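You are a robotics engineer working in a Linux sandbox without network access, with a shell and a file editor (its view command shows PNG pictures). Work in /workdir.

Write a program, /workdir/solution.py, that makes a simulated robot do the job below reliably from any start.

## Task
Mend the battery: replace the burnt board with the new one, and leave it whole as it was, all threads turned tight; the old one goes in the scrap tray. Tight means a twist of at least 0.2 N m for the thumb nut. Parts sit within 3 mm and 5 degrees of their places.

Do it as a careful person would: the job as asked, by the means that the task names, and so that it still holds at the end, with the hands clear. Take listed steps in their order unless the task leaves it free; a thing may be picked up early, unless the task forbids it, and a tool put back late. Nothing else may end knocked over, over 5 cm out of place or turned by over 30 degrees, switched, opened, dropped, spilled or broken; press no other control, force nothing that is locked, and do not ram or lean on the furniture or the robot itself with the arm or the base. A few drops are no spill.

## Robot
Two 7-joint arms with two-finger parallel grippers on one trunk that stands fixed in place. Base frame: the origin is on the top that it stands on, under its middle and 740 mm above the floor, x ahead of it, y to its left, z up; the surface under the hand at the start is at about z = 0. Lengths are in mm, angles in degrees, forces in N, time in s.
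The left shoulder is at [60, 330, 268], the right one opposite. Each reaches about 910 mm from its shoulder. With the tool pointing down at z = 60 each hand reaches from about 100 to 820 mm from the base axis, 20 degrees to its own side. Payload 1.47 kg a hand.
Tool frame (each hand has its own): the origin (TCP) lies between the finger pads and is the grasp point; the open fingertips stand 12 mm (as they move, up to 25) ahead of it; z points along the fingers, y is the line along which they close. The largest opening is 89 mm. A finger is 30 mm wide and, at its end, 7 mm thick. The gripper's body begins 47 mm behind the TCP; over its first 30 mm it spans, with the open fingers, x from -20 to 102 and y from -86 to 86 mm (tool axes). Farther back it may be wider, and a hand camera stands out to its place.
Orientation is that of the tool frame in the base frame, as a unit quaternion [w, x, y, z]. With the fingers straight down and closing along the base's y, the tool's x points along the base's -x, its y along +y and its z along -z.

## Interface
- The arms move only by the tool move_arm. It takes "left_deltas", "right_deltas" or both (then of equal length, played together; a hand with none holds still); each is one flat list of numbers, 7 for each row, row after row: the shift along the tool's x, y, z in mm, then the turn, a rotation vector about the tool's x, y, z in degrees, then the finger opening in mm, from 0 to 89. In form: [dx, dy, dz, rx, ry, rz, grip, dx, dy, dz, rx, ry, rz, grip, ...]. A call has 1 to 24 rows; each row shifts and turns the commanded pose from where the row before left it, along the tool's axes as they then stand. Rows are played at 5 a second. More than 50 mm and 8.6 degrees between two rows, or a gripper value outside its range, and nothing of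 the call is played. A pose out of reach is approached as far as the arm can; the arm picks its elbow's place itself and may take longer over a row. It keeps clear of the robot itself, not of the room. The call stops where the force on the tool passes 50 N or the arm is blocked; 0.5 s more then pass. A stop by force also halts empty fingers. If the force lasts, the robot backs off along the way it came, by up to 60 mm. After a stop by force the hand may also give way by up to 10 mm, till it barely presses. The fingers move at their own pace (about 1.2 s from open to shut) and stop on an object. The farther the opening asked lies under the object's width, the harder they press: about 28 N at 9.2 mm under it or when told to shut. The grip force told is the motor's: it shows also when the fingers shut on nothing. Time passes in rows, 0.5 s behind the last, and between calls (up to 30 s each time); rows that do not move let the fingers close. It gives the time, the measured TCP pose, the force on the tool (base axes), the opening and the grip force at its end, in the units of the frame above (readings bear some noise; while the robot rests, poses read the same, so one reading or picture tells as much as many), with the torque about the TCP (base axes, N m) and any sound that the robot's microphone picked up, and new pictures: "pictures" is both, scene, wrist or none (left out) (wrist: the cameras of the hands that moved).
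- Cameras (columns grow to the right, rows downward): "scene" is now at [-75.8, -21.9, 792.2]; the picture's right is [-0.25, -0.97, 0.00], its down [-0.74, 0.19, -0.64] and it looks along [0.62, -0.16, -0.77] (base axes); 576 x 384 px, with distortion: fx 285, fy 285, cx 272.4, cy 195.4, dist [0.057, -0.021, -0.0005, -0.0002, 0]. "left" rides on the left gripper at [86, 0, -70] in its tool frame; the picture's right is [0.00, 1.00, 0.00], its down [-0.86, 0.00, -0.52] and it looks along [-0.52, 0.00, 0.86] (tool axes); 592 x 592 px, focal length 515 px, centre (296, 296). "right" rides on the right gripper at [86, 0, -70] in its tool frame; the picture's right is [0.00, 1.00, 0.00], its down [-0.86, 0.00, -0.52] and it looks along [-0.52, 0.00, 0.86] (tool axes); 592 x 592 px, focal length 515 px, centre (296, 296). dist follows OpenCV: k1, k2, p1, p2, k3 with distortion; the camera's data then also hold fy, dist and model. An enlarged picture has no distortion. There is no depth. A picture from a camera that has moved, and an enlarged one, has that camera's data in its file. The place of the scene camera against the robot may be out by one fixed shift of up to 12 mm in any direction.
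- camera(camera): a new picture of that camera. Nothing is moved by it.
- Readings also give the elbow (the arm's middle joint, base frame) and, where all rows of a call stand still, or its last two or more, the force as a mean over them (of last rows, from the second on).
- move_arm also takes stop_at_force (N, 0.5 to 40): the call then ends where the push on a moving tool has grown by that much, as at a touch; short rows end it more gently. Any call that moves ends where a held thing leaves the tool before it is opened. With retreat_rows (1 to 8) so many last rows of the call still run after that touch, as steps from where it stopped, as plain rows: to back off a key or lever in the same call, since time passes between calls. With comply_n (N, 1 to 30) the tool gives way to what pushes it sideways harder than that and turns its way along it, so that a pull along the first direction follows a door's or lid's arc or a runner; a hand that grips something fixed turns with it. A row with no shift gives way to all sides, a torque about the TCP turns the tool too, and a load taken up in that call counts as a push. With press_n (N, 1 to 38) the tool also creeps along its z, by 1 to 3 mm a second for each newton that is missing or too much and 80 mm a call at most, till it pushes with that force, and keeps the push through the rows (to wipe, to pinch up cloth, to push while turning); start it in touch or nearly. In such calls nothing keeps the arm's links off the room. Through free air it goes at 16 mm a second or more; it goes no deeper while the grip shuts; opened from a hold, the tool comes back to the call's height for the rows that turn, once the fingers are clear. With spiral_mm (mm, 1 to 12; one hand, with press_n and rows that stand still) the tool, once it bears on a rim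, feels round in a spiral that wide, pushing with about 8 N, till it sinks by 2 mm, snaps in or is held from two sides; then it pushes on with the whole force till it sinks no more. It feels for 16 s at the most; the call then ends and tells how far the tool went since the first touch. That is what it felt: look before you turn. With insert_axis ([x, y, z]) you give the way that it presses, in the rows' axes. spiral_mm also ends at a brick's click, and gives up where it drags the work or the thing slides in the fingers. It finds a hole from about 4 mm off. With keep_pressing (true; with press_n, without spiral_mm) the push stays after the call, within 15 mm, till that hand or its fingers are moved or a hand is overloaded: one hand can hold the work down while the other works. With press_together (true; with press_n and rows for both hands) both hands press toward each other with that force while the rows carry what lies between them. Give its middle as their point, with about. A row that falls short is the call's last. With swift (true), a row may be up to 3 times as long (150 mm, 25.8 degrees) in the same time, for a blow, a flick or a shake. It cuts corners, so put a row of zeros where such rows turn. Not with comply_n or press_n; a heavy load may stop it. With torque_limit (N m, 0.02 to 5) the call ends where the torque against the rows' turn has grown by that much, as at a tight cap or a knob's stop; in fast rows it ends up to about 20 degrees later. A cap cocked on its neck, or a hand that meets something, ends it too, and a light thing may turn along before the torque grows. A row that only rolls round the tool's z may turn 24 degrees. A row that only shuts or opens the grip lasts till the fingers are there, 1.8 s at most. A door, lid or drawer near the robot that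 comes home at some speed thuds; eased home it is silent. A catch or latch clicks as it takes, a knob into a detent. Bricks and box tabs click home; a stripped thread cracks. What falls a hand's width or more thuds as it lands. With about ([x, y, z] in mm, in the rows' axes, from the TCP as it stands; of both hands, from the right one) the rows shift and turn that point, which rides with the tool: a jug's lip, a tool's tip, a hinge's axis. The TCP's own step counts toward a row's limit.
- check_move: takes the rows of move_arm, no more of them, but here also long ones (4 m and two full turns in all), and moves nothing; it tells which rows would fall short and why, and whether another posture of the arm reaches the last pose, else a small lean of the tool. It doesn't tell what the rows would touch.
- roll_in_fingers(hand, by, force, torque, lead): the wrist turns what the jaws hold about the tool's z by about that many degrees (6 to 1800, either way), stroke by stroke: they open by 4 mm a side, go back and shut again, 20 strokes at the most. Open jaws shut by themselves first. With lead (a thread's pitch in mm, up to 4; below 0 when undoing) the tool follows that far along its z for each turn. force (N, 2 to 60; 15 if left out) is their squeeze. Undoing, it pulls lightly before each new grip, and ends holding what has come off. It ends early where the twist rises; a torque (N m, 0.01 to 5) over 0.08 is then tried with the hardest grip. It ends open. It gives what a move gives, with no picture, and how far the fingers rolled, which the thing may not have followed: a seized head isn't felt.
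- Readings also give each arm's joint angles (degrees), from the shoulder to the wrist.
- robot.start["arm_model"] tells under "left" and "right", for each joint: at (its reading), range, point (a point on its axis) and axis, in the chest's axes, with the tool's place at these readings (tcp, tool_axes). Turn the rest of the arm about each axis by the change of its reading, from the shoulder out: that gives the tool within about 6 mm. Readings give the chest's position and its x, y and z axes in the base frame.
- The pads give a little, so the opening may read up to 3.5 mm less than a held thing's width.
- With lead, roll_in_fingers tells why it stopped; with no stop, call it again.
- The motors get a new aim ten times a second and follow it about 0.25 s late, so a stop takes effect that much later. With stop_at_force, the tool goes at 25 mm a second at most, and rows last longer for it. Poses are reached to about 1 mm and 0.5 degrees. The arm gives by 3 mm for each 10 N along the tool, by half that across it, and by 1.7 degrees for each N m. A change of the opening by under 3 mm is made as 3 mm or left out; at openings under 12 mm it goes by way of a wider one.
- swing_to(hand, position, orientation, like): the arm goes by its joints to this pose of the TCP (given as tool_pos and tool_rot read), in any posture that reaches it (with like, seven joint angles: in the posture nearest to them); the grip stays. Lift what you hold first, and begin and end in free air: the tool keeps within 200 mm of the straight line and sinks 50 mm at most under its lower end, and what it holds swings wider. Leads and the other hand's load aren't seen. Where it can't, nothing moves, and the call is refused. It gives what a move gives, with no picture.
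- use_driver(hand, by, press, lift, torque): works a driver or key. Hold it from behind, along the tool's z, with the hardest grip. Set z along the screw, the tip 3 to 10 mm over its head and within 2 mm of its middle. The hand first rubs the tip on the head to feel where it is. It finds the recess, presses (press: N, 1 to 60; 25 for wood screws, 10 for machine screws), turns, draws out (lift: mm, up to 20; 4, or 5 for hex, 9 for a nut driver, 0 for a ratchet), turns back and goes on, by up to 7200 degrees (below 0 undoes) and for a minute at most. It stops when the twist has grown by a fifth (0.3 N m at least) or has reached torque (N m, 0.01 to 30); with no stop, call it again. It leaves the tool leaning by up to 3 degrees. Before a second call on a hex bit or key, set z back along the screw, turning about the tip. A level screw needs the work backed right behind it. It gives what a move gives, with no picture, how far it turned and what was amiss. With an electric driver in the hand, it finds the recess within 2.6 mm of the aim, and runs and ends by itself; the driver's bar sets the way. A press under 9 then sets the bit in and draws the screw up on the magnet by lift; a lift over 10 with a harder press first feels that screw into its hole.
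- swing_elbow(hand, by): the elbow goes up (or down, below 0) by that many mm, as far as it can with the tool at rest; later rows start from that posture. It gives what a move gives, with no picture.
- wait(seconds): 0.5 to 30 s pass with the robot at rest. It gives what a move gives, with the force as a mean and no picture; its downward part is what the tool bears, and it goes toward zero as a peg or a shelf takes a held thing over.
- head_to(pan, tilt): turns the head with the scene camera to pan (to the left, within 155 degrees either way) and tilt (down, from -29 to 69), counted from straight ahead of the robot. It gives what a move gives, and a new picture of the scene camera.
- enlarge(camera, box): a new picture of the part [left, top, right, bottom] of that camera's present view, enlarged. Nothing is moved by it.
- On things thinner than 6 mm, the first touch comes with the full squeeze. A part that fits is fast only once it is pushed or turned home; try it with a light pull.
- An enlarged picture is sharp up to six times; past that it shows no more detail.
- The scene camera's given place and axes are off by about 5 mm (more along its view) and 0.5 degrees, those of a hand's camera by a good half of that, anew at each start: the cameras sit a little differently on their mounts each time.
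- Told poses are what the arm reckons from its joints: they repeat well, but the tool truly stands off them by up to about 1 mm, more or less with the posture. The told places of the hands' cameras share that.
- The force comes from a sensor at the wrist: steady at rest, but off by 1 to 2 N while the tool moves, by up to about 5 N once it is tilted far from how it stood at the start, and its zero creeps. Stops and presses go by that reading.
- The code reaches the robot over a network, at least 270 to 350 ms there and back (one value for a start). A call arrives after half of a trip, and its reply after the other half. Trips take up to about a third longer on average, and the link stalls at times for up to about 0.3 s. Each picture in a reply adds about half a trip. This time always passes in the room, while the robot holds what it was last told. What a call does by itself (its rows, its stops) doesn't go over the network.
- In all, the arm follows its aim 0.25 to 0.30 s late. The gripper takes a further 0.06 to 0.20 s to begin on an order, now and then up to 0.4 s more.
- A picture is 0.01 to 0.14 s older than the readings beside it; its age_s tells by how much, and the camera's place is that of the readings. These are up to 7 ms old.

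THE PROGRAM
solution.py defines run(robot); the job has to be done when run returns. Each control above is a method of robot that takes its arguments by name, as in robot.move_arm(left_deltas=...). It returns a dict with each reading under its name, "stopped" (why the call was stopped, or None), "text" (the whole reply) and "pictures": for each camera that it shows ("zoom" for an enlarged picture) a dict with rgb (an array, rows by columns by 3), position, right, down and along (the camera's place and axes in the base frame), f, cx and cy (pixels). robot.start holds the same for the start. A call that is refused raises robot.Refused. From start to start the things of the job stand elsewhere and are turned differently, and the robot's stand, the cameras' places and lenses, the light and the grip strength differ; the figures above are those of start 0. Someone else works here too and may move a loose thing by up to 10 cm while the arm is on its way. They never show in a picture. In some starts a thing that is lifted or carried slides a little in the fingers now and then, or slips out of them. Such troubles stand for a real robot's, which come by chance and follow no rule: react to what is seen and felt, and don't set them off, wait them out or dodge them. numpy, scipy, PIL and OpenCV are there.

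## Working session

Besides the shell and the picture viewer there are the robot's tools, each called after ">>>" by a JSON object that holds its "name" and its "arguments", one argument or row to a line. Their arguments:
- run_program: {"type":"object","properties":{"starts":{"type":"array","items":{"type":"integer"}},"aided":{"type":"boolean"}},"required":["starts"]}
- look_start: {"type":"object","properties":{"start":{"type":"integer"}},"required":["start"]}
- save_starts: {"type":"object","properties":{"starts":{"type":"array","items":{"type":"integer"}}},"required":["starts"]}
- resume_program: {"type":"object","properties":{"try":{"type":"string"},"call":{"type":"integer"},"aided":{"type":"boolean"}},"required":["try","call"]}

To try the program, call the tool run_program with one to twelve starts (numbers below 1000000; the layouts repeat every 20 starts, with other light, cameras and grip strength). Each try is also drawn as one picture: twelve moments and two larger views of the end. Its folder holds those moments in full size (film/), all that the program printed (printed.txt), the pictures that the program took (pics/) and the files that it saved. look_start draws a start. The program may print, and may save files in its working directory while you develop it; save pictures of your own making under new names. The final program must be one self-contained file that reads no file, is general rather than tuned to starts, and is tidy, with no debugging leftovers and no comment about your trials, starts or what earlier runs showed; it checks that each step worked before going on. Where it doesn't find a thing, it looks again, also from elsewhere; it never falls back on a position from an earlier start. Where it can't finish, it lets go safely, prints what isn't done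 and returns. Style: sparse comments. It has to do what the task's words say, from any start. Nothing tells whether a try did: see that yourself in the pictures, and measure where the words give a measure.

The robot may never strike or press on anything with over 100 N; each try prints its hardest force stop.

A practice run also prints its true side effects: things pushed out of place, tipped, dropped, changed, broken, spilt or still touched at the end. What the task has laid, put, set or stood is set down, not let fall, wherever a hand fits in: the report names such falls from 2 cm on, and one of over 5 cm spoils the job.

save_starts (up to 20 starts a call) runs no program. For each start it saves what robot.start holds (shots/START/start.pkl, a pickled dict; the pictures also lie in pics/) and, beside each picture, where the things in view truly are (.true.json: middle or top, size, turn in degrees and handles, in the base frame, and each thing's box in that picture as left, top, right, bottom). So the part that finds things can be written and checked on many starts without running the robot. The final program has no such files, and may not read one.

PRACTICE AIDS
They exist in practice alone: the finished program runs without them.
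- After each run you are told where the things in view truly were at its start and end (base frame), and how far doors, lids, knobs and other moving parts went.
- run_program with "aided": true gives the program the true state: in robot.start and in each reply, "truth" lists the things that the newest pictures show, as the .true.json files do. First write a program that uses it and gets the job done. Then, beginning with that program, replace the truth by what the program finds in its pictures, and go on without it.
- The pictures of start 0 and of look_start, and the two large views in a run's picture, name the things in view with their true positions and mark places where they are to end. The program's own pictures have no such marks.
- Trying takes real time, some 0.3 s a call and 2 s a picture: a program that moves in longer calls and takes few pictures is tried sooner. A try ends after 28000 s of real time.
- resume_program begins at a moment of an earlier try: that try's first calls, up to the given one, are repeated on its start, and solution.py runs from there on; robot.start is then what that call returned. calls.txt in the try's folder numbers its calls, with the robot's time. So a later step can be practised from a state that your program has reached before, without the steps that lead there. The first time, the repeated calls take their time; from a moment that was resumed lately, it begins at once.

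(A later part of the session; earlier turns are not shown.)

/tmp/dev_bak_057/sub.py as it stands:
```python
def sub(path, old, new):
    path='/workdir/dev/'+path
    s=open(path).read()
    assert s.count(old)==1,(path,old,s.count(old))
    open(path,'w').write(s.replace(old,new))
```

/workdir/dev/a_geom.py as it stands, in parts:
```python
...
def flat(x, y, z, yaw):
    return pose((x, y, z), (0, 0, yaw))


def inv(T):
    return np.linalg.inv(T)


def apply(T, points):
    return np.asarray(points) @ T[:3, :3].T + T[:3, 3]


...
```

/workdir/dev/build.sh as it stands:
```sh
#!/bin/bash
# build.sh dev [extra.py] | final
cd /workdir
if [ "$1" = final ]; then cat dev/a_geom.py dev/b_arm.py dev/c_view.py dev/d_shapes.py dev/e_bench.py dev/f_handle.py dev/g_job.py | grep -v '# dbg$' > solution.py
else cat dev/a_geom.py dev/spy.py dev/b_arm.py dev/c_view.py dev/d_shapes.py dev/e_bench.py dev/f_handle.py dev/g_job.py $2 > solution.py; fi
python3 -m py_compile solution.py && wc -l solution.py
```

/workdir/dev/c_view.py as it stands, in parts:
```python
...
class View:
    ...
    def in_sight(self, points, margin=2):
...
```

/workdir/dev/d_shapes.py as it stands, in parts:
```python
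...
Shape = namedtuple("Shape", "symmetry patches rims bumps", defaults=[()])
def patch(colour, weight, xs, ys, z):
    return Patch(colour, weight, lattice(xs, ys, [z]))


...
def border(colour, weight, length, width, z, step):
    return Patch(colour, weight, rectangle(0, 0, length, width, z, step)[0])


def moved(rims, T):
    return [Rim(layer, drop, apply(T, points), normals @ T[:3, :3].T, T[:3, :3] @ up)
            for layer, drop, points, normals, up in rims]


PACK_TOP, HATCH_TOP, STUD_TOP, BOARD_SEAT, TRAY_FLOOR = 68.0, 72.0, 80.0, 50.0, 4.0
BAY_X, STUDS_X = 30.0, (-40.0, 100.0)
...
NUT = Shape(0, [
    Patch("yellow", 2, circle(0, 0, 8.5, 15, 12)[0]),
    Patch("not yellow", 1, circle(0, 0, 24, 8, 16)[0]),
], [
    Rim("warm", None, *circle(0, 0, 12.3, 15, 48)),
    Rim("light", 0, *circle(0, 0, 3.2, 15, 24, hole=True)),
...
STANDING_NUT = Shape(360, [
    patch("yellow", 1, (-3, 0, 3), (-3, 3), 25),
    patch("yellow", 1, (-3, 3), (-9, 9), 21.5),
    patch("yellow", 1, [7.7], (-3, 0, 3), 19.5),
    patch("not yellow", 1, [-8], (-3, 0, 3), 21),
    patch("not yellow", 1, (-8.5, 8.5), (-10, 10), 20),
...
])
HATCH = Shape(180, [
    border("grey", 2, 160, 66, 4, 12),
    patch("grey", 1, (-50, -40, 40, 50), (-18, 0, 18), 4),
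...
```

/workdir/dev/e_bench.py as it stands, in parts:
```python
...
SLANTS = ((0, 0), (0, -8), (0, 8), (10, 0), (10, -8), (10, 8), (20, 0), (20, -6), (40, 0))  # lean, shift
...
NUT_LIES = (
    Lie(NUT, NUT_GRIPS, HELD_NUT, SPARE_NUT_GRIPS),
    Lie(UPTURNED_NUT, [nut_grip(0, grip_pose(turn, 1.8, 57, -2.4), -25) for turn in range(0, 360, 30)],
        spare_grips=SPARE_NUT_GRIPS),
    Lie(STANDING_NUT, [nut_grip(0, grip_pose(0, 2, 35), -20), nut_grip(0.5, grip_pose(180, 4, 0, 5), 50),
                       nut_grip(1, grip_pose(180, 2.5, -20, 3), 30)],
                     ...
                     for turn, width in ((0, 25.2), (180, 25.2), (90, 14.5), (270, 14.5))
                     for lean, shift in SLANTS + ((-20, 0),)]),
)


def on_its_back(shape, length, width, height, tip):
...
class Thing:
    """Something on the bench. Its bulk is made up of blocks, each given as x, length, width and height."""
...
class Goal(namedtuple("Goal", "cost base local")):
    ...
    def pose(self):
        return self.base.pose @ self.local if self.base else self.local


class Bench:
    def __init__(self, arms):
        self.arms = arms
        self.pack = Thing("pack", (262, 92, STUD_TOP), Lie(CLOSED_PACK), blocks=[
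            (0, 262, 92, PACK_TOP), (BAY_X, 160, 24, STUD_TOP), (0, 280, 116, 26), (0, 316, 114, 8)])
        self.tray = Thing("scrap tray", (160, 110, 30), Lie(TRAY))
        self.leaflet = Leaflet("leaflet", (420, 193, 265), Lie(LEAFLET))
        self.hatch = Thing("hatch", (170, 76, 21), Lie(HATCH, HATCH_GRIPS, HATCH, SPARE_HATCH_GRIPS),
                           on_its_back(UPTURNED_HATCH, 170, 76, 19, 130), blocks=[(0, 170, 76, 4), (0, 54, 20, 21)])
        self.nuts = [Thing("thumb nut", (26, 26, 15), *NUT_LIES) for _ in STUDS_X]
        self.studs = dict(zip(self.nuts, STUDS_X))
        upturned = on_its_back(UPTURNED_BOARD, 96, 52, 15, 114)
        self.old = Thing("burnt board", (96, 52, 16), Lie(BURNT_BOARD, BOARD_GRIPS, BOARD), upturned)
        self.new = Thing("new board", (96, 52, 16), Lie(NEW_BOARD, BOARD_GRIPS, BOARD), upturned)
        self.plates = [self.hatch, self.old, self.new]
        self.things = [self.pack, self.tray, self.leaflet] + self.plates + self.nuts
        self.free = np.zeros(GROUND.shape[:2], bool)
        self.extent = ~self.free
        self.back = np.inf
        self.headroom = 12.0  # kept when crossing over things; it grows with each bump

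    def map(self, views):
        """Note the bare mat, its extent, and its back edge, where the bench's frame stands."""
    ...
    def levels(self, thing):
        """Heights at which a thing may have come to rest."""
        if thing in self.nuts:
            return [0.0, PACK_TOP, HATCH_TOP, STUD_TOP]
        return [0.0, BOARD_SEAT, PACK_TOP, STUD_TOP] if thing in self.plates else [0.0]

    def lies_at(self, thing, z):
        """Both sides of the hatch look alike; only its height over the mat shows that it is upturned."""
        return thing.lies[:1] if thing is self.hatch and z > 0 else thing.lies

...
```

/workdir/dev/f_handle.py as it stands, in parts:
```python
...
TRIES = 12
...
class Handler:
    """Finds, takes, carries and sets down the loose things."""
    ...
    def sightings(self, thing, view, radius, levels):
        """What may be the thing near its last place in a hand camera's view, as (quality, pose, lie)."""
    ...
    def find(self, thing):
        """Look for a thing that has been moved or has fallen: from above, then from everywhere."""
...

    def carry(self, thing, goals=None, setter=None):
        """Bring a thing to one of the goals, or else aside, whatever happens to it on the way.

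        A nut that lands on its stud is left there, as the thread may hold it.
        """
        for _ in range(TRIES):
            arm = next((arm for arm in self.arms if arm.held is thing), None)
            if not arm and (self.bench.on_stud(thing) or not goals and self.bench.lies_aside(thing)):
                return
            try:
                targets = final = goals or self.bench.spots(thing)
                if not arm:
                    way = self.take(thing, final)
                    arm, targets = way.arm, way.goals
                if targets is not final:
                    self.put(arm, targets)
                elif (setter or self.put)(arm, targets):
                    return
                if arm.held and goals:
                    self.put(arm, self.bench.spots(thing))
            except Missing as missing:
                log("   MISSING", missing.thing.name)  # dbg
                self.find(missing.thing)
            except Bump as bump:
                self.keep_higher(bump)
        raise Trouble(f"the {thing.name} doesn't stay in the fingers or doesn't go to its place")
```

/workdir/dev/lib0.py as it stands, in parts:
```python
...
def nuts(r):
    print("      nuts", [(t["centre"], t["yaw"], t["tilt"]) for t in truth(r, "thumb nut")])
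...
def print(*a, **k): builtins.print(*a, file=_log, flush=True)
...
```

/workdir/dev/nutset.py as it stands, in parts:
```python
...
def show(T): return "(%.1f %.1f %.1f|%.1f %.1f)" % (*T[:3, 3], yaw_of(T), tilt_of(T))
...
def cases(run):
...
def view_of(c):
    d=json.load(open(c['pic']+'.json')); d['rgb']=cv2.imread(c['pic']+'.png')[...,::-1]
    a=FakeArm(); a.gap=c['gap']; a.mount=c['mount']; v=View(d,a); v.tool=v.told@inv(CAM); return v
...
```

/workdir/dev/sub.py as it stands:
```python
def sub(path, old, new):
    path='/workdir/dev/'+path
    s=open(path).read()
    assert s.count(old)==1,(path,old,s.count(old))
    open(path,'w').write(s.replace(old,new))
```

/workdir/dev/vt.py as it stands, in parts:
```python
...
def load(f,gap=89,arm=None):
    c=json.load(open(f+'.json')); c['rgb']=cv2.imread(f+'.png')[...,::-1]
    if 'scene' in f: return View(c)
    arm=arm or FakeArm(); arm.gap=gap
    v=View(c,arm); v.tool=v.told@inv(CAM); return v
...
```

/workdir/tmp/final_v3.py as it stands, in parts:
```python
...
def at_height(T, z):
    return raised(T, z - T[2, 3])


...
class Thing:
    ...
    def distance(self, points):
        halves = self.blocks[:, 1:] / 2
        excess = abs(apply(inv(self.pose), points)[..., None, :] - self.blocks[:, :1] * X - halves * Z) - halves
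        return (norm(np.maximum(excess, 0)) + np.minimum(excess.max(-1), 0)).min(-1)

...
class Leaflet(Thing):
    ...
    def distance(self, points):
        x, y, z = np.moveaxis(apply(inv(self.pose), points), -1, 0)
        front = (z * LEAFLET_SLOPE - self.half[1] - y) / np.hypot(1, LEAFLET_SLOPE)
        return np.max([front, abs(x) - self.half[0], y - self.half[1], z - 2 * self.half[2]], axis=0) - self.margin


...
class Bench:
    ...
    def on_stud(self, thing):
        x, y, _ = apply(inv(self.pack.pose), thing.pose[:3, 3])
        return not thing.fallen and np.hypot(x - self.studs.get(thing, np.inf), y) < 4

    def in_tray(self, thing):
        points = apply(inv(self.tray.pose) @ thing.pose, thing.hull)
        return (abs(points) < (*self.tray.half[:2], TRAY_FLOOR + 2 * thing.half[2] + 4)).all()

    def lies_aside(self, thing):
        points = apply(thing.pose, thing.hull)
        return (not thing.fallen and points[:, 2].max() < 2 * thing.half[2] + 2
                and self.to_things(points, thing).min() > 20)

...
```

View /workdir/tmp/m.png

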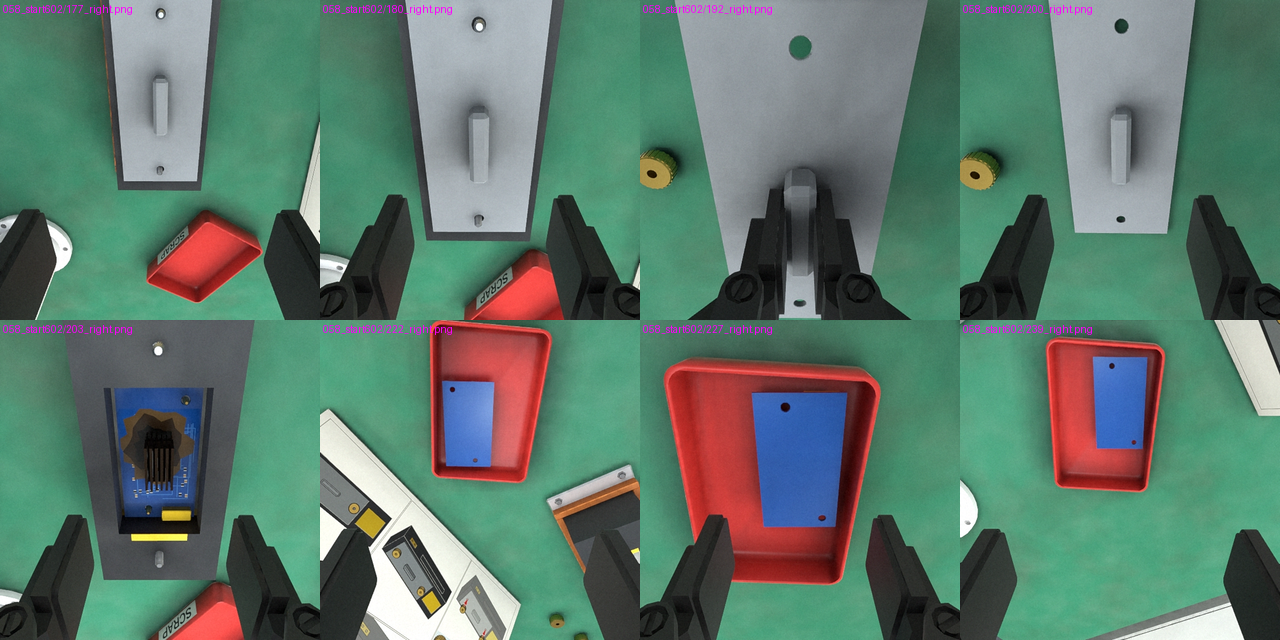

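```bash
cd /workdir
cd dev && python3 - <<'E'
from sub import sub
sub('f_handle.py','''    def carry(self, thing, goals=None, setter=None):
        """Bring a thing to one of the goals, or else aside, whatever happens to it on the way.

        A nut that lands on its stud is left there, as the thread may hold it.
        """
        for _ in range(TRIES):
            arm = next((arm for arm in self.arms if arm.held is thing), None)
            if not arm and (self.bench.on_stud(thing) or not goals and self.bench.lies_aside(thing)):
                return
            try:
                targets''','''    def may_stay(self, thing, goals):
        """Whether a thing has landed where it is wanted. A nut on its stud stays, as the thread may hold it."""
        bench = self.bench
        if goals and goals[0].base is bench.tray and bench.tray.distance(at_height(thing.pose, 15)[:3, 3]) < 0:
            self.find(bench.tray)
            return bench.in_tray(thing)
        return bench.on_stud(thing) or not goals and bench.lies_aside(thing)

    def carry(self, thing, goals=None, setter=None):
        """Bring a thing to one of the goals, or else aside, whatever happens to it on the way."""
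        for _ in range(TRIES):
            arm = next((arm for arm in self.arms if arm.held is thing), None)
            try:
                if not arm and self.may_stay(thing, goals):
                    return
                targets''')
E
cd ..; dev/build.sh dev; grep -n -E "DROPPED|seen thumb|MISSING|way thumb|==" runs/057_start437/log.txt | tail -42 | cut -c1-170; ls runs/057_start437/pics | grep png | tail -30 | tr '\n' ' '
```

```text
1835 solution.py
2490:   MISSING thumb nut
2544:   seen thumb nut 0.61 (254.3 -88.9 68.0|30.8 0.0) 0
2597:   seen thumb nut 0.61 (254.3 -88.9 68.0|30.8 0.0) 0
2666:   seen thumb nut 0.62 (253.2 -87.8 72.0|13.2 0.0) 0
2719:   seen thumb nut 0.68 (255.3 -90.5 80.0|57.3 0.0) 1
2772:   seen thumb nut 0.68 (255.3 -90.5 80.0|57.3 0.0) 1
2773:   seen thumb nut 0.68 (255.3 -90.5 80.0|57.3 0.0) 1
2774:   way thumb nut right 6.5 grip -60/57 (140.0 80.0 0.0|-0.0 0.0) rolls 125 67 stretch 379 376 z 158
2795:   seen thumb nut 0.53 (253.4 -88.4 72.0|30.9 0.0) 0
2796:   MISSING thumb nut
2851:   seen thumb nut 0.48 (257.6 -95.2 79.9|-57.5 0.0) 2
2906:   seen thumb nut 0.64 (255.2 -90.9 80.0|52.9 0.0) 1
2961:   seen thumb nut 0.64 (255.2 -90.9 80.0|52.9 0.0) 1
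3014:   seen thumb nut 0.66 (252.8 -86.6 68.0|0.0 0.0) 1
3068:   seen thumb nut 0.73 (253.8 -86.0 72.0|-58.1 25.7) 2
3069:   seen thumb nut 0.73 (253.8 -86.0 72.0|-58.1 25.7) 2
3070:   way thumb nut right 19.6 grip 0/35 (140.0 80.0 0.0|30.0 0.0) rolls 115 43 stretch 252 407 z 154
3093:   seen thumb nut 0.42 (256.5 -93.0 72.0|-54.6 0.0) 2
3094:   MISSING thumb nut
3148:   seen thumb nut 0.52 (256.3 -93.0 71.9|-59.6 0.0) 2
3219:   seen thumb nut 0.62 (257.2 -91.0 72.0|35.3 0.0) 0
3274:   seen thumb nut 0.62 (257.2 -91.0 72.0|35.3 0.0) 0
3327:   seen thumb nut 0.62 (257.2 -91.0 72.0|35.3 0.0) 0
3397:   seen thumb nut 0.74 (253.6 -85.8 73.2|-57.9 25.7) 2
3398:   seen thumb nut 0.74 (253.6 -85.8 73.2|-57.9 25.7) 2
3399:   way thumb nut right 16.3 grip 0/35 (140.0 80.0 0.0|30.0 0.0) rolls 114 43 stretch 254 407 z 155
3422:   seen thumb nut 0.44 (254.2 -89.1 71.9|-57.8 12.9) 2
3423:   MISSING thumb nut
3477:   seen thumb nut 0.54 (253.5 -87.9 67.1|-56.3 8.8) 2
3532:   seen thumb nut 0.62 (259.1 -91.0 68.0|35.3 0.0) 0
3587:   seen thumb nut 0.62 (259.1 -91.0 68.0|35.3 0.0) 0
3640:   seen thumb nut 0.64 (252.2 -86.7 68.0|0.0 0.0) 1
3710:   seen thumb nut 0.76 (252.2 -86.2 75.6|-59.7 24.8) 2
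3711:   way thumb nut right 12.7 grip 180/-20 (140.0 80.0 0.0|120.0 0.0) rolls -72 -61 stretch 238 263 z 157
3733:   seen thumb nut 0.47 (254.8 -90.4 82.8|-0.0 0.2) 1
3734:   MISSING thumb nut
3788:   seen thumb nut 0.60 (251.4 -85.5 80.0|30.9 0.0) 0
3841:   seen thumb nut 0.63 (255.2 -91.7 72.1|-43.2 0.0) 2
3894:   seen thumb nut 0.68 (253.2 -88.1 72.0|13.2 0.0) 0
3948:   seen thumb nut 0.68 (253.2 -88.1 72.0|13.2 0.0) 0
4001:   seen thumb nut 0.68 (253.2 -88.1 72.0|13.2 0.0) 0
4002:   seen thumb nut 0.68 (253.2 -88.1 72.0|13.2 0.0) 0
310_right.png 314_right.png 317_right.png 320_right.png 324_right.png 327_right.png 330_right.png 335_right.png 341_right.png 346_right.png 349_right.png 353_right.png 359_right.png 363_right.png 368_right.png 374_right.png 377_right.png 381_right.png 386_right.png 391_right.png 396_right.png 401_right.png 404_right.png 409_right.png 413_right.png 417_right.png 420_right.png 423_right.png 427_right.png 431_right.png 
```

>>> {"name": "resume_program", "arguments": {
  "try": "058_start602",
  "call": 1,
  "aided": true
}}

```text
start 602: the program ran to its end; ended at 2 s after 0 calls; force stops 0; side effects: none; picture: runs/059_start602/film.png
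truly, at the start (base frame, mm): new board middle [170.0, 247.0, 8.0], turned 87.0 degrees; service hatch middle [260.0, -70.0, 79.0], turned -90.0 degrees; thumb nut middle [260.0, 0.0, 79.0], turned -90.0 degrees; thumb nut middle [260.0, -140.0, 79.0], turned -90.0 degrees; scrap top [327.0, -346.0, 4.0], turned -123.0 degrees; leaflet middle [555.0, -210.0, 133.0], turned -84.0 degrees; scrap tray middle [327.0, -346.0, 15.0], turned -123.0 degrees; scooter pack middle [260.0, -40.0, 44.0], turned -90.0 degrees
truly, at the end (base frame, mm): new board middle [170.0, 247.0, 8.0], turned 87.0 degrees; service hatch middle [260.0, -70.0, 79.0], turned -90.0 degrees; thumb nut middle [260.0, 0.0, 79.0], turned -90.0 degrees; thumb nut middle [260.0, -140.0, 79.0], turned -90.0 degrees; scrap top [327.0, -346.0, 4.0], turned -123.0 degrees; leaflet middle [555.0, -210.0, 133.0], turned -84.0 degrees; scrap tray middle [327.0, -346.0, 15.0], turned -123.0 degrees; scooter pack middle [260.0, -40.0, 44.0], turned -90.0 degrees
Stopped: 'left'. Not done: find the things; measure the pack; take off a thumb nut; take off a thumb nut; take off the hatch; put the burnt board in the scrap tray; fit the new board; fit the hatch; screw a thumb nut on tight; screw a thumb nut on tight; check the closed pack.
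```

```bash
cd /workdir && python3 - <<'E'
import cv2,json,glob,numpy as np
fs=sorted(glob.glob('runs/057_start437/pics/*_right.png'))
fs=[f for f in fs if int(f.split('/')[-1][:3])>=300][:24]
tiles=[]
for f in fs:
    d=json.load(open(f[:-4]+'.json')); im=cv2.imread(f)
    v=np.array([256,-93,85.])-d['position']; z=v@d['along']
    u=d['cx']+d['f']*(v@d['right'])/z; w=d['cy']+d['f']*(v@d['down'])/z
    r=d['f']*28/z
    M=np.array([[100/r,0,100-u*100/r],[0,100/r,100-w*100/r]])
    t=cv2.warpAffine(im,M,(200,200),flags=cv2.INTER_CUBIC); cv2.putText(t,f.split('/')[-1][:3],(2,14),0,0.5,(255,0,255)); tiles.append(t)
while len(tiles)%6: tiles.append(tiles[0]*0)
cv2.imwrite('tmp/m.png',np.vstack([np.hstack(tiles[i:i+6]) for i in range(0,len(tiles),6)]))
E
grep -n -E "DROPPED thumb|^      T.*thumb" runs/057_start437/log.txt | tail -8 | cut -c1-250; cat dev/x_flip.py dev/x_state.py
```

```text
112:      T (thumbn,[260,-100,84],-53,0)
114:      T (scooter,[260,-139,44],-90,0) (service,[260,-169,79],-90,0) (thumbn,[260,-239,79],-90,0) (thumbn,[260,-99,84],-53,0)
116:      T (thumbn,[260,-99,84],-174,0)
118:      T (thumbn,[260,-99,85],65,0)
121:      T (thumbn,[259,-99,87],-56,0)
123:      T (thumbn,[259,-99,96],-56,0)
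125:      T (thumbn,[256,-93,85],-45,60)
126:   DROPPED thumb nut [259.9, -99.2, 151.5] [([256.0, -93.0, 85.0], 60), ([260.0, -239.0, 79.0], 0)]


def run(robot):
    robot = Spy(robot); job = Job(robot); b = job.bench
    for arm in job.arms: arm.opening = arm.gap
    job.active = job.arms[1]
    b.pack.pose = flat(259.9, -91.0, 0, -90)
    job.arms[0].mount = pose((-1.04, -1.2, 4.79), (-0.06, 0.22, -0.19)); job.arms[1].mount = pose((-0.39, 0.07, 4.33), (0.23, 0.31, -0.15))
    job.pack_by_arm = {job.arms[0]: flat(260.8, -90.2, 0, -90.2), job.arms[1]: b.pack.pose}
    b.tray.pose = flat(214, -356, 0, -96); b.leaflet.pose = flat(509, -139, 0, -82)
    b.old.pose = flat(215, -356, 4, -96); b.hatch.pose = flat(319, 240, 0, 0)
    b.nuts[0].pose = flat(319, 140, 0, 0); b.nuts[1].pose = flat(160, -120, 0, 0)
    b.new.pose = flat(215, 91, 120, 96)
    for t in b.things: t.fitters = job.arms
    b.map([job.overview((380, 0)), job.overview((380, 150))])
    try:
        job.find(b.new)
        job.carry(b.new, [Goal(0, b.pack, job.seat)])
    except Exception:
        log(traceback.format_exc())
    job.withdraw()


def restore(robot, cal, poses, active):
    """test only: the job's knowledge at a resumed moment"""
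    job = Job(robot); b = job.bench
    for arm in job.arms:
        arm.opening = arm.gap
        if arm.side in cal:
            T, p, t = cal[arm.side]; arm.mount = pose(p, t); job.pack_by_arm[arm] = T
    job.workers = [a for a in job.arms if a.side in cal]
    job.active = job.arms[active == "right"]; b.pack.pose = job.pack_by_arm[job.active]
    for t, T in zip(b.things[1:], poses): t.pose = T
    for t in b.things: t.fitters = job.workers
    b.map([job.overview((380, 0)), job.overview((380, 150)), job.overview((380, -200))])
    return job
```

View /workdir/tmp/m.png

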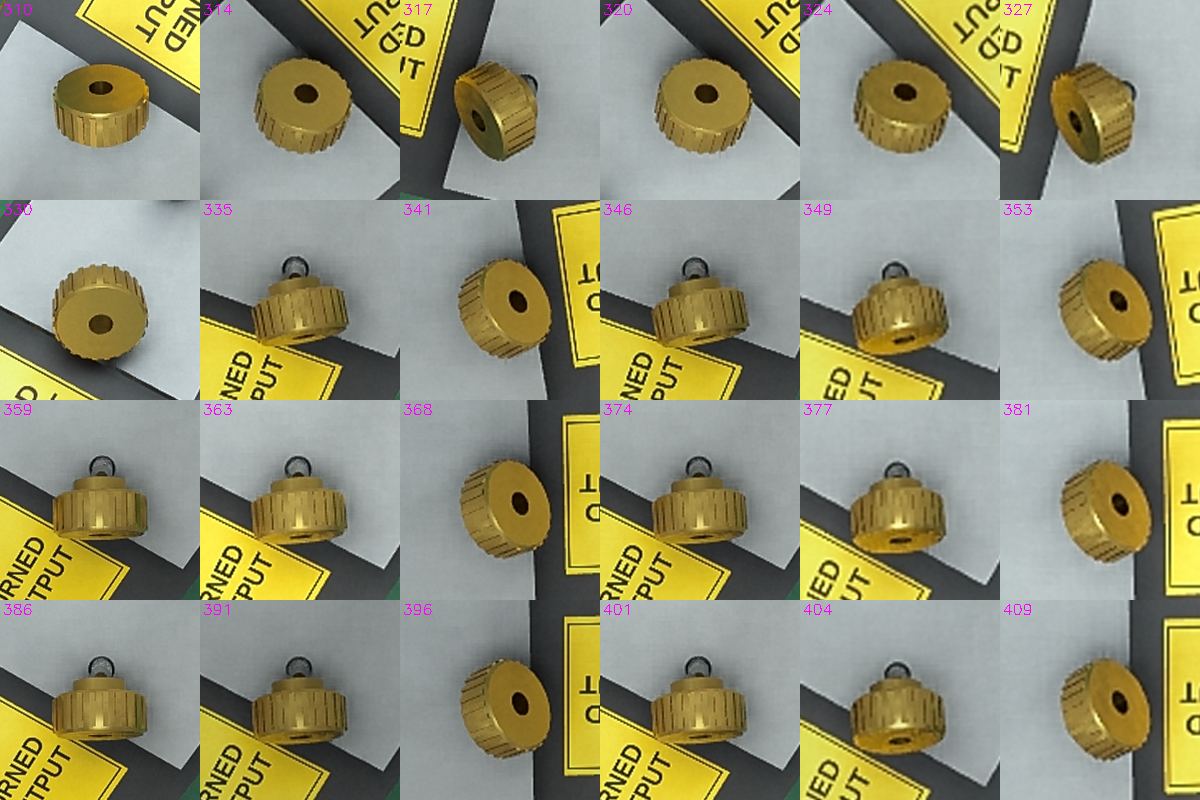

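```bash
cd /workdir && ls runs | cut -d_ -f1 | uniq -c | tr '\n' ' '; echo; for r in runs/0*; do [ -n "$(ls $r/pics 2>/dev/null)" ] && [ -f $r/log.txt ] && echo $r; done | cut -d_ -f1 | uniq -c | tr '\n' ' '; nproc; time python3 dev/nutset.py 050 055 057 > tmp/nut_before.txt; cut -c1-170 tmp/nut_before.txt
```

```text
      1 003       1 004       1 005       1 006       1 007       1 008       3 009       1 010       2 011       4 012       1 013       1 014       2 015       1 016       6 017       4 018       2 019       2 020      12 021       6 022       8 023       8 024       3 025       8 026      12 027       1 028       1 029       1 030      12 031      12 032       2 033      12 034       1 035       2 036      12 037       3 038      12 039       6 040      12 041      12 042      12 043      12 044       1 045       1 046      12 047       1 048       1 049      12 050       1 051       1 052       1 053       1 054      12 055       1 056      12 057      12 058       1 059 
      1 runs/021       8 runs/026      12 runs/027      12 runs/031      12 runs/032       2 runs/033      12 runs/034       2 runs/036       3 runs/038      12 runs/039       6 runs/040      12 runs/041      12 runs/042      12 runs/044       1 runs/045      12 runs/047       1 runs/048       1 runs/049      12 runs/050       1 runs/051       1 runs/052       1 runs/053       1 runs/054      12 runs/055       1 runs/056      12 runs/057       1 runs/059 2
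lie 0 n 263 wrong 5 odd 82 median q 0.94 margin 0.17
   050_start391/pics/116_right            [286.0, 173.0, 80.0, -72.0, 0.0] true 0 got 0 q 0.98 margin 0.28 err 30.3 dz 0.4 dyaw 0  1.7s
   050_start391/pics/122_right            [286.0, 173.0, 80.0, -72.0, 0.0] true 0 got 0 q 1.06 margin 0.21 err 29.1 dz 2.2 dyaw 0  1.4s
   050_start391/pics/212_right            [342.0, -51.0, 8.0, -168.0, 0.0] true 0 got 0 q 1.10 margin 0.70 err 226.5 dz 71.7 dyaw 0  0.7s
   050_start391/pics/529_right            [300.0, 26.0, 8.0, -43.0, 0.0] true 0 got 0 q 0.88 margin 0.07 err 0.8 dz -0.4 dyaw 0  0.7s
   050_start392/pics/540_right            [260.0, -1.0, 79.0, 6.0, 0.0] true 0 got 0 q 1.00 margin 0.11 err 1.8 dz 8.5 dyaw 0  1.4s
   050_start393/pics/103_right            [260.0, 100.0, 136.0, -58.0, 0.0] true 0 got 0 q -0.86 margin -0.86 err 1.8 dz -65.6 dyaw 0  0.0s
   050_start393/pics/110_right            [260.0, 100.0, 136.0, -58.0, 0.0] true 0 got 0 q -0.92 margin -0.92 err 1.6 dz -63.9 dyaw 0  0.0s
   050_start393/pics/116_right            [260.0, 100.0, 136.0, -58.0, 0.0] true 0 got 0 q -0.91 margin -0.91 err 1.7 dz -72.6 dyaw 0  0.0s
   050_start393/pics/117_right            [260.0, 100.0, 136.0, -58.0, 0.0] true 0 got 0 q -0.92 margin -0.92 err 1.6 dz -72.5 dyaw 0  0.0s
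   050_start393/pics/207_right            [400.0, 201.0, 8.0, -138.0, 0.0] true 0 got 0 q 0.88 margin 0.07 err 0.7 dz -0.4 dyaw 0  0.7s
   050_start394/pics/381_right            [414.0, 355.0, 8.0, -26.0, 0.0] true 0 got 0 q 0.90 margin 0.05 err 0.7 dz -0.4 dyaw 0  0.7s
   050_start394/pics/501_right            [284.0, 71.0, 79.0, -107.0, 0.0] true 0 got 0 q 1.04 margin 0.21 err 37.3 dz 5.4 dyaw 0  1.9s
   050_start394/pics/504_right            [284.0, 71.0, 79.0, -107.0, 0.0] true 0 got 0 q 0.98 margin 0.17 err 36.0 dz 0.8 dyaw 0  1.3s
   050_start394/pics/514_right            [284.0, 71.0, 79.0, -107.0, 0.0] true 0 got 0 q 1.00 margin 0.17 err 36.9 dz -0.0 dyaw 0  1.4s
lie 1 n 54 wrong 8 odd 21 median q 0.92 margin 0.26
   050_start390/pics/080_right            [581.0, -144.0, 8.0, -61.0, 180.0] true 1 got 1 q 1.00 margin 0.06 err 0.5 dz -0.4 dyaw 0  0.7s
   050_start392/pics/138_right            [239.0, -31.0, 80.0, -11.0, 180.0] true 1 got 1 q 0.85 margin 0.06 err 0.9 dz -0.5 dyaw 0  0.7s
   050_start392/pics/153_right            [253.0, 233.0, 8.0, 18.0, 180.0] true 1 got 1 q 0.96 margin 0.06 err 0.6 dz -0.4 dyaw 0  0.7s
   050_start396/pics/381_right            [617.0, -204.0, 8.0, -20.0, 180.0] true 1 got 1 q 1.00 margin 0.02 err 0.5 dz -0.5 dyaw 0  0.7s
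   050_start398/pics/406_right            [378.0, -127.0, 8.0, -33.0, 180.0] true 1 got 0 q 1.00 margin 0.00 err 0.3 dz -0.5 dyaw 0  0.7s
   050_start399/pics/098_right            [386.0, 251.0, 8.0, 21.0, 180.0] true 1 got 1 q 1.00 margin 0.04 err 1.6 dz -0.5 dyaw 0  0.7s
   050_start420/pics/080_right            [672.0, -116.0, 8.0, 35.0, 180.0] true 1 got 0 q 1.10 margin -0.10 err 81.6 dz 71.0 dyaw 0  0.7s
   055_start422/pics/109_left             [255.0, 43.0, 76.0, 80.0, 180.0] true 1 got 2 q 0.12 margin -0.45 err 21.2 dz -0.5 dyaw 99  0.8s
   055_start422/pics/114_left             [255.0, 43.0, 76.0, 80.0, 180.0] true 1 got 1 q 0.84 margin 0.03 err 1.6 dz -0.5 dyaw 0  0.8s
   055_start427/pics/153_left             [311.0, 150.0, 8.0, 29.0, 180.0] true 1 got 0 q 0.98 margin 0.00 err 1.4 dz -0.5 dyaw 0  0.6s
   055_start429/pics/424_right            [574.0, -288.0, 8.0, -23.0, 180.0] true 1 got 0 q 1.00 margin -0.04 err 2.4 dz -0.5 dyaw 0  0.6s
   055_start429/pics/434_right            [513.0, -329.0, 8.0, -24.0, 180.0] true 1 got 1 q 1.00 margin 0.06 err 1.9 dz -0.5 dyaw 0  0.6s
   055_start431/pics/119_right            [377.0, 193.0, 8.0, -129.0, 180.0] true 1 got 1 q 1.00 margin 0.06 err 1.6 dz -0.5 dyaw 0  0.7s
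   055_start431/pics/124_right            [377.0, 193.0, 8.0, -129.0, 180.0] true 1 got 1 q 0.76 margin 0.02 err 1.4 dz -0.4 dyaw 0  0.7s
lie 2 n 233 wrong 48 odd 107 median q 0.75 margin 0.31
   050_start391/pics/165_right            [342.0, -47.0, 13.0, 0.0, 90.0] true 2 got 0 q 1.10 margin -0.22 err 222.8 dz 71.6 dyaw 0  0.7s
   050_start393/pics/149_right            [601.0, 333.0, 13.0, 58.0, 90.0] true 2 got 0 q 0.81 margin -0.26 err 6.9 dz -0.3 dyaw 0  0.7s
   050_start394/pics/355_right            [358.0, 177.0, 13.0, -78.0, 90.0] true 2 got 2 q 0.63 margin 0.36 err 1.1 dz -0.3 dyaw 180  0.7s
   050_start397/pics/199_left             [88.0, 64.0, 13.0, -139.0, 90.0] true 2 got 2 q 0.60 margin 0.34 err 0.7 dz -0.3 dyaw 1  0.7s
   050_start421/pics/570_left             [229.0, 141.0, 13.0, -63.0, 90.0] true 2 got 0 q 1.08 margin -0.33 err 114.8 dz 71.1 dyaw 0  0.7s
   050_start421/pics/593_left             [228.0, 147.0, 13.0, -63.0, 90.0] true 2 got 0 q 0.98 margin -0.20 err 118.6 dz 72.6 dyaw 0  0.7s
   050_start421/pics/608_left             [228.0, 147.0, 13.0, -63.0, 90.0] true 2 got 0 q 0.93 margin -0.09 err 118.4 dz 72.5 dyaw 0  0.7s
   050_start421/pics/635_left             [320.0, 343.0, 13.0, 0.0, 90.0] true 2 got 2 q 0.57 margin 0.05 err 2.7 dz -0.4 dyaw 166  0.8s
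   050_start421/pics/639_left             [320.0, 343.0, 13.0, 0.0, 90.0] true 2 got 2 q 0.63 margin 0.05 err 0.4 dz -0.3 dyaw 0  0.8s
   050_start421/pics/645_left             [320.0, 343.0, 13.0, 0.0, 90.0] true 2 got 2 q 0.57 margin 0.05 err 2.6 dz -0.4 dyaw 165  0.8s
   050_start421/pics/649_left             [320.0, 343.0, 13.0, 0.0, 90.0] true 2 got 2 q 0.56 margin 0.18 err 1.7 dz -0.3 dyaw -178  0.7s
   055_start430/pics/098_right            [546.0, -55.0, 85.0, 152.0, 90.0] true 2 got 2 q 0.68 margin 0.30 err 0.7 dz -0.4 dyaw 0  0.7s
   055_start430/pics/105_right            [546.0, -55.0, 85.0, 152.0, 90.0] true 2 got 2 q 0.63 margin 0.16 err 1.6 dz -9.8 dyaw 0  0.7s
   055_start430/pics/112_right            [546.0, -55.0, 85.0, 152.0, 90.0] true 2 got 1 q 0.65 margin -0.26 err 9.5 dz -0.2 dyaw 0  0.7s
real	4m40.987s
user	8m38.776s
sys	0m2.988s
```

```bash
cd /workdir/dev && python3 - <<'E'
from sub import sub
sub('d_shapes.py','''HATCH = Shape(180, [
    border("grey", 2, 160, 66, 4, 12),''','''LEANING_NUTS = [Shape(360, [
    patch("yellow", 2, [0], (-9, -3, 3, 9), 13.6),
    patch("yellow", 1, [9 * side], (-4, 0, 4), 20),
    patch("not yellow", 1, (-14, 14), (-12, 12), 13.6),
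    NUT.patches[1],
], moved(STANDING_NUT.rims, pose(13.6 * Z, 32 * side * Y) @ pose(-12.7 * Z))) for side in (1, -1)]
HATCH = Shape(180, [
    border("grey", 2, 160, 66, 4, 12),''')
sub('e_bench.py','''                     for lean, shift in SLANTS + ((-20, 0),)]),
)
''','''                     for lean, shift in SLANTS + ((-20, 0),)]),
)
LEANING_LIES = tuple(NUT_LIES[2]._replace(shape=shape) for shape in LEANING_NUTS)
''')
sub('e_bench.py','''Thing("thumb nut", (26, 26, 15), *NUT_LIES) for''','''Thing("thumb nut", (26, 26, 15), *NUT_LIES, *LEANING_LIES) for''')
sub('e_bench.py','''        """Both sides of the hatch look alike; only its height over the mat shows that it is upturned."""
''','''        """A nut leans only on a stud. Only the hatch's height over the mat shows that it is upturned."""
        if thing in self.nuts and z != HATCH_TOP:
            return NUT_LIES
''')
E
cd .. && cat > tmp/lean.py <<'E'
import sys; sys.argv=['x']; sys.path.insert(0,'/workdir/dev')
from nutset import *
from multiprocessing import Pool
cs=cases('runs/057_start437')[::3]
def one(c):
    h=Handler.__new__(Handler); h.bench=b=Bench([]); b.pack.pose=c['pack']; b.hatch.pose=c['pack']@flat(BAY_X,0,PACK_TOP,0)
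    for t in (b.old,b.new): t.pose=c['pack']@flat(BAY_X,0,50,0)
    b.tray.pose=flat(-900,0,0,0); t=c['truth']; nut=b.nuts[0]; nut.pose=flat(t[0]+8,t[1]-6,72,0); v=view_of(c); t0=time.time()
    found=h.sightings(nut,v,45,b.levels(nut))
    s=c['pic'][-9:]+' %s '%t
    for i,L in enumerate(nut.lies):
        f=max([f for f in found if f[2] is L],key=itemgetter(0),default=None)
        s+=' | %d %.2f %s'%(i,f[0],show(f[1]) if i>2 else '') if f else ' | %d -'%i
    return s+' %.1fs'%(time.time()-t0)
with Pool(2) as p:
    for s in p.map(one,cs): print(s)
E
python3 tmp/lean.py | cut -c1-220
```

```text
/116_left [256.0, -93.0, 85.0, -45.0, 60.0]  | 0 0.46  | 1 0.43  | 2 0.54  | 3 0.90 (254.6 -90.1 71.8|-55.4 0.0) | 4 0.71 (255.3 -90.4 72.0|-34.0 0.0) 2.3s
/127_left [256.0, -93.0, 85.0, -45.0, 60.0]  | 0 0.53  | 1 0.51  | 2 0.72  | 3 0.96 (254.8 -89.8 71.9|-53.5 0.0) | 4 0.79 (255.1 -90.0 71.9|-29.6 0.0) 2.9s
/138_left [256.0, -93.0, 85.0, -45.0, 60.0]  | 0 0.36  | 1 0.42  | 2 0.52  | 3 0.80 (255.0 -89.9 71.8|-55.0 0.0) | 4 0.55 (255.1 -89.9 71.9|125.2 0.0) 3.1s
/149_left [256.0, -93.0, 85.0, -45.0, 60.0]  | 0 0.60  | 1 0.66  | 2 0.65  | 3 0.76 (254.7 -89.1 71.9|-53.8 0.0) | 4 0.60 (254.3 -88.2 72.0|-22.6 0.0) 3.0s
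163_right [256.0, -93.0, 85.0, -45.0, 60.0]  | 0 0.60  | 1 0.52  | 2 0.44  | 3 0.85 (255.5 -91.3 71.8|-56.9 0.0) | 4 0.66 (254.3 -91.4 68.0|128.8 12.5) 3.0s
174_right [256.0, -93.0, 85.0, -45.0, 60.0]  | 0 0.64  | 1 0.68  | 2 0.55  | 3 0.93 (255.6 -91.0 71.9|-59.6 0.0) | 4 0.67 (255.5 -90.6 72.0|144.5 0.0) 2.9s
186_right [256.0, -93.0, 85.0, -45.0, 60.0]  | 0 0.53  | 1 0.54  | 2 0.45  | 3 0.87 (255.6 -91.5 71.9|-58.8 0.0) | 4 0.69 (255.8 -91.4 71.9|116.7 0.0) 3.0s
197_right [256.0, -93.0, 85.0, -45.0, 60.0]  | 0 0.60  | 1 0.62  | 2 0.72  | 3 0.93 (255.6 -90.9 71.9|-53.4 0.0) | 4 0.74 (255.4 -90.9 71.9|135.1 0.0) 3.0s
209_right [256.0, -93.0, 85.0, -45.0, 60.0]  | 0 0.70  | 1 0.54  | 2 0.39  | 3 0.63 (255.7 -91.1 72.0|-18.0 0.0) | 4 0.55 (255.4 -91.0 72.1|170.2 0.0) 3.0s
219_right [256.0, -93.0, 85.0, -45.0, 60.0]  | 0 0.64  | 1 0.68  | 2 0.70  | 3 0.92 (255.7 -91.1 71.9|-58.8 0.0) | 4 0.64 (255.0 -90.7 72.0|176.1 0.0) 2.9s
230_right [256.0, -93.0, 85.0, -45.0, 60.0]  | 0 0.36  | 1 0.34  | 2 0.54  | 3 0.90 (255.4 -91.5 71.9|-54.7 0.0) | 4 0.69 (255.7 -91.8 71.9|124.3 0.0) 3.1s
241_right [256.0, -93.0, 85.0, -45.0, 60.0]  | 0 0.44  | 1 0.44  | 2 0.59  | 3 0.99 (255.4 -91.1 71.9|-55.1 0.0) | 4 0.68 (255.8 -91.3 71.9|122.9 0.0) 3.0s
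/256_left [256.0, -93.0, 85.0, -45.0, 60.0]  | 0 0.40  | 1 0.48  | 2 0.35  | 3 0.79 (253.6 -93.2 72.6|-46.3 11.3) | 4 0.55 (255.4 -91.4 72.0|-24.9 0.0) 2.4s
/269_left [256.0, -93.0, 85.0, -45.0, 60.0]  | 0 0.54  | 1 0.44  | 2 0.41  | 3 0.88 (255.0 -90.4 71.9|-61.6 0.0) | 4 0.70 (255.2 -90.8 71.8|-80.8 0.0) 3.0s
/282_left [256.0, -93.0, 85.0, -45.0, 60.0]  | 0 0.48  | 1 0.56  | 2 0.54  | 3 0.54 (255.5 -91.2 71.7|-108.7 0.0) | 4 0.51 (255.5 -91.2 71.8|70.1 0.0) 3.1s
/298_left [256.0, -93.0, 85.0, -45.0, 60.0]  | 0 0.40  | 1 0.34  | 2 0.54  | 3 0.81 (254.8 -89.9 71.8|-55.4 0.0) | 4 0.55 (255.2 -90.2 71.9|121.6 0.0) 3.1s
310_right [256.0, -93.0, 85.0, -45.0, 60.0]  | 0 0.47  | 1 0.43  | 2 0.24  | 3 0.88 (255.2 -91.4 71.7|-56.0 0.1) | 4 0.60 (255.3 -91.8 71.7|128.0 0.0) 2.9s
320_right [256.0, -93.0, 85.0, -45.0, 60.0]  | 0 0.60  | 1 0.54  | 2 0.41  | 3 0.84 (255.3 -91.2 71.8|-58.3 0.0) | 4 0.66 (255.5 -91.3 71.8|124.2 0.0) 2.9s
330_right [256.0, -93.0, 85.0, -45.0, 60.0]  | 0 0.54  | 1 0.57  | 2 0.26  | 3 0.72 (255.8 -91.8 71.9|-66.3 0.0) | 4 0.56 (255.8 -91.6 72.0|96.0 0.0) 2.9s
346_right [256.0, -93.0, 85.0, -45.0, 60.0]  | 0 0.34  | 1 0.44  | 2 0.40  | 3 0.78 (255.0 -90.8 71.8|-55.8 0.0) | 4 0.70 (255.1 -90.8 71.8|124.9 0.0) 3.0s
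359_right [256.0, -93.0, 85.0, -45.0, 60.0]  | 0 0.32  | 1 0.33  | 2 0.42  | 3 0.82 (255.2 -91.4 71.9|-56.1 0.0) | 4 0.41 (256.7 -92.8 71.9|111.7 0.0) 3.0s
374_right [256.0, -93.0, 85.0, -45.0, 60.0]  | 0 0.36  | 1 0.40  | 2 0.46  | 3 0.79 (255.1 -91.1 71.8|-55.6 0.0) | 4 0.43 (256.7 -89.3 72.0|23.7 0.0) 3.0s
386_right [256.0, -93.0, 85.0, -45.0, 60.0]  | 0 0.34  | 1 0.34  | 2 0.53  | 3 0.78 (255.2 -91.1 71.9|-55.8 0.0) | 4 0.49 (256.6 -92.7 71.9|112.0 0.0) 3.0s
401_right [256.0, -93.0, 85.0, -45.0, 60.0]  | 0 0.38  | 1 0.37  | 2 0.52  | 3 0.73 (255.4 -90.9 71.8|-54.9 0.0) | 4 0.50 (255.5 -90.9 71.9|125.4 0.0) 3.0s
413_right [256.0, -93.0, 85.0, -45.0, 60.0]  | 0 0.51  | 1 0.49  | 2 0.30  | 3 0.84 (255.4 -91.7 71.9|-58.7 0.0) | 4 0.48 (257.1 -91.4 70.6|104.3 6.4) 2.9s
423_right [256.0, -93.0, 85.0, -45.0, 60.0]  | 0 0.68  | 1 0.54  | 2 0.35  | 3 0.85 (255.5 -91.3 71.8|-54.2 0.0) | 4 0.64 (255.5 -91.4 71.8|126.9 0.0) 2.9s
```

```bash
cd /workdir && cat > tmp/lean2.py <<'E'
import sys; sys.path.insert(0,'/workdir/dev')
from nutset import *
from multiprocessing import Pool
runs=[r for p in ('044','047','050','055','057') for r in sorted(glob.glob('runs/'+p+'*')) if 'start437' not in r]
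cs=[c for r in runs for c in cases(r) if 74<c['truth'][2]<92]
def one(c):
    h=Handler.__new__(Handler); h.bench=b=Bench([]); b.pack.pose=c['pack']; b.hatch.pose=c['pack']@flat(BAY_X,0,PACK_TOP,0)
    for t in (b.old,b.new): t.pose=c['pack']@flat(BAY_X,0,50,0)
    b.tray.pose=flat(-900,0,0,0); t=c['truth']; nut=b.nuts[int(apply(inv(c['pack']),t[:3])[0]>30)]; nut.pose=flat(t[0]+8,t[1]-6,72,0); v=view_of(c); t0=time.time()
    if not v.in_sight(np.array([t[:3]]),25)[0]: return None
    found=h.sightings(nut,v,45,b.levels(nut))
    q=[max([f[0] for f in found if f[2] is L],default=0) for L in nut.lies]
    return (max(q[3:])-max(q[:3]),'%s %s %s'%(c['pic'][5:],t,np.array(q)))
with Pool(2) as p:
    rs=sorted(r for r in p.map(one,cs) if r)
print(len(rs)); 
for r in rs[-16:]: print('%.2f'%r[0],r[1])
E
python3 tmp/lean2.py | cut -c1-200
```

```text
114
-0.28 044_start370/pics/521_right [501.0, -40.0, 79.0, 9.0, 0.0] [0.83 0.65 0.38 0.51 0.56]
-0.26 055_start430/pics/127_right [546.0, -55.0, 85.0, 152.0, 90.0] [0.38 0.42 0.69 0.41 0.43]
-0.21 055_start430/pics/124_right [546.0, -55.0, 85.0, 152.0, 90.0] [0.4  0.46 0.89 0.47 0.68]
-0.21 055_start430/pics/112_right [546.0, -55.0, 85.0, 152.0, 90.0] [0.5  0.65 0.4  0.45 0.42]
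-0.20 055_start430/pics/116_right [546.0, -55.0, 85.0, 152.0, 90.0] [0.4  0.46 0.89 0.45 0.69]
-0.14 055_start430/pics/120_right [546.0, -55.0, 85.0, 152.0, 90.0] [0.53 0.61 0.43 0.47 0.44]
-0.13 055_start430/pics/080_right [546.0, -55.0, 85.0, 152.0, 90.0] [0.33 0.43 0.82 0.46 0.69]
-0.12 055_start422/pics/109_left [255.0, 43.0, 76.0, 80.0, 180.0] [-0.11 -0.33  0.12  0.    0.  ]
-0.10 055_start430/pics/145_right [546.0, -55.0, 85.0, 152.0, 90.0] [0.41 0.38 0.72 0.42 0.63]
-0.09 055_start430/pics/101_right [546.0, -55.0, 85.0, 152.0, 90.0] [0.53 0.4  0.74 0.54 0.65]
-0.07 055_start430/pics/094_right [546.0, -55.0, 85.0, 152.0, 90.0] [0.4  0.38 0.75 0.4  0.67]
-0.07 055_start430/pics/138_right [546.0, -55.0, 85.0, 152.0, 90.0] [0.4  0.38 0.74 0.45 0.66]
-0.07 055_start430/pics/142_right [546.0, -55.0, 85.0, 152.0, 90.0] [0.22 0.26 0.66 0.38 0.58]
-0.07 055_start430/pics/098_right [546.0, -55.0, 85.0, 152.0, 90.0] [0.32 0.37 0.68 0.44 0.61]
-0.06 055_start430/pics/105_right [546.0, -55.0, 85.0, 152.0, 90.0] [0.47 0.41 0.63 0.55 0.56]
-0.05 055_start430/pics/149_right [546.0, -55.0, 85.0, 152.0, 90.0] [0.5  0.44 0.6  0.55 0.49]
```

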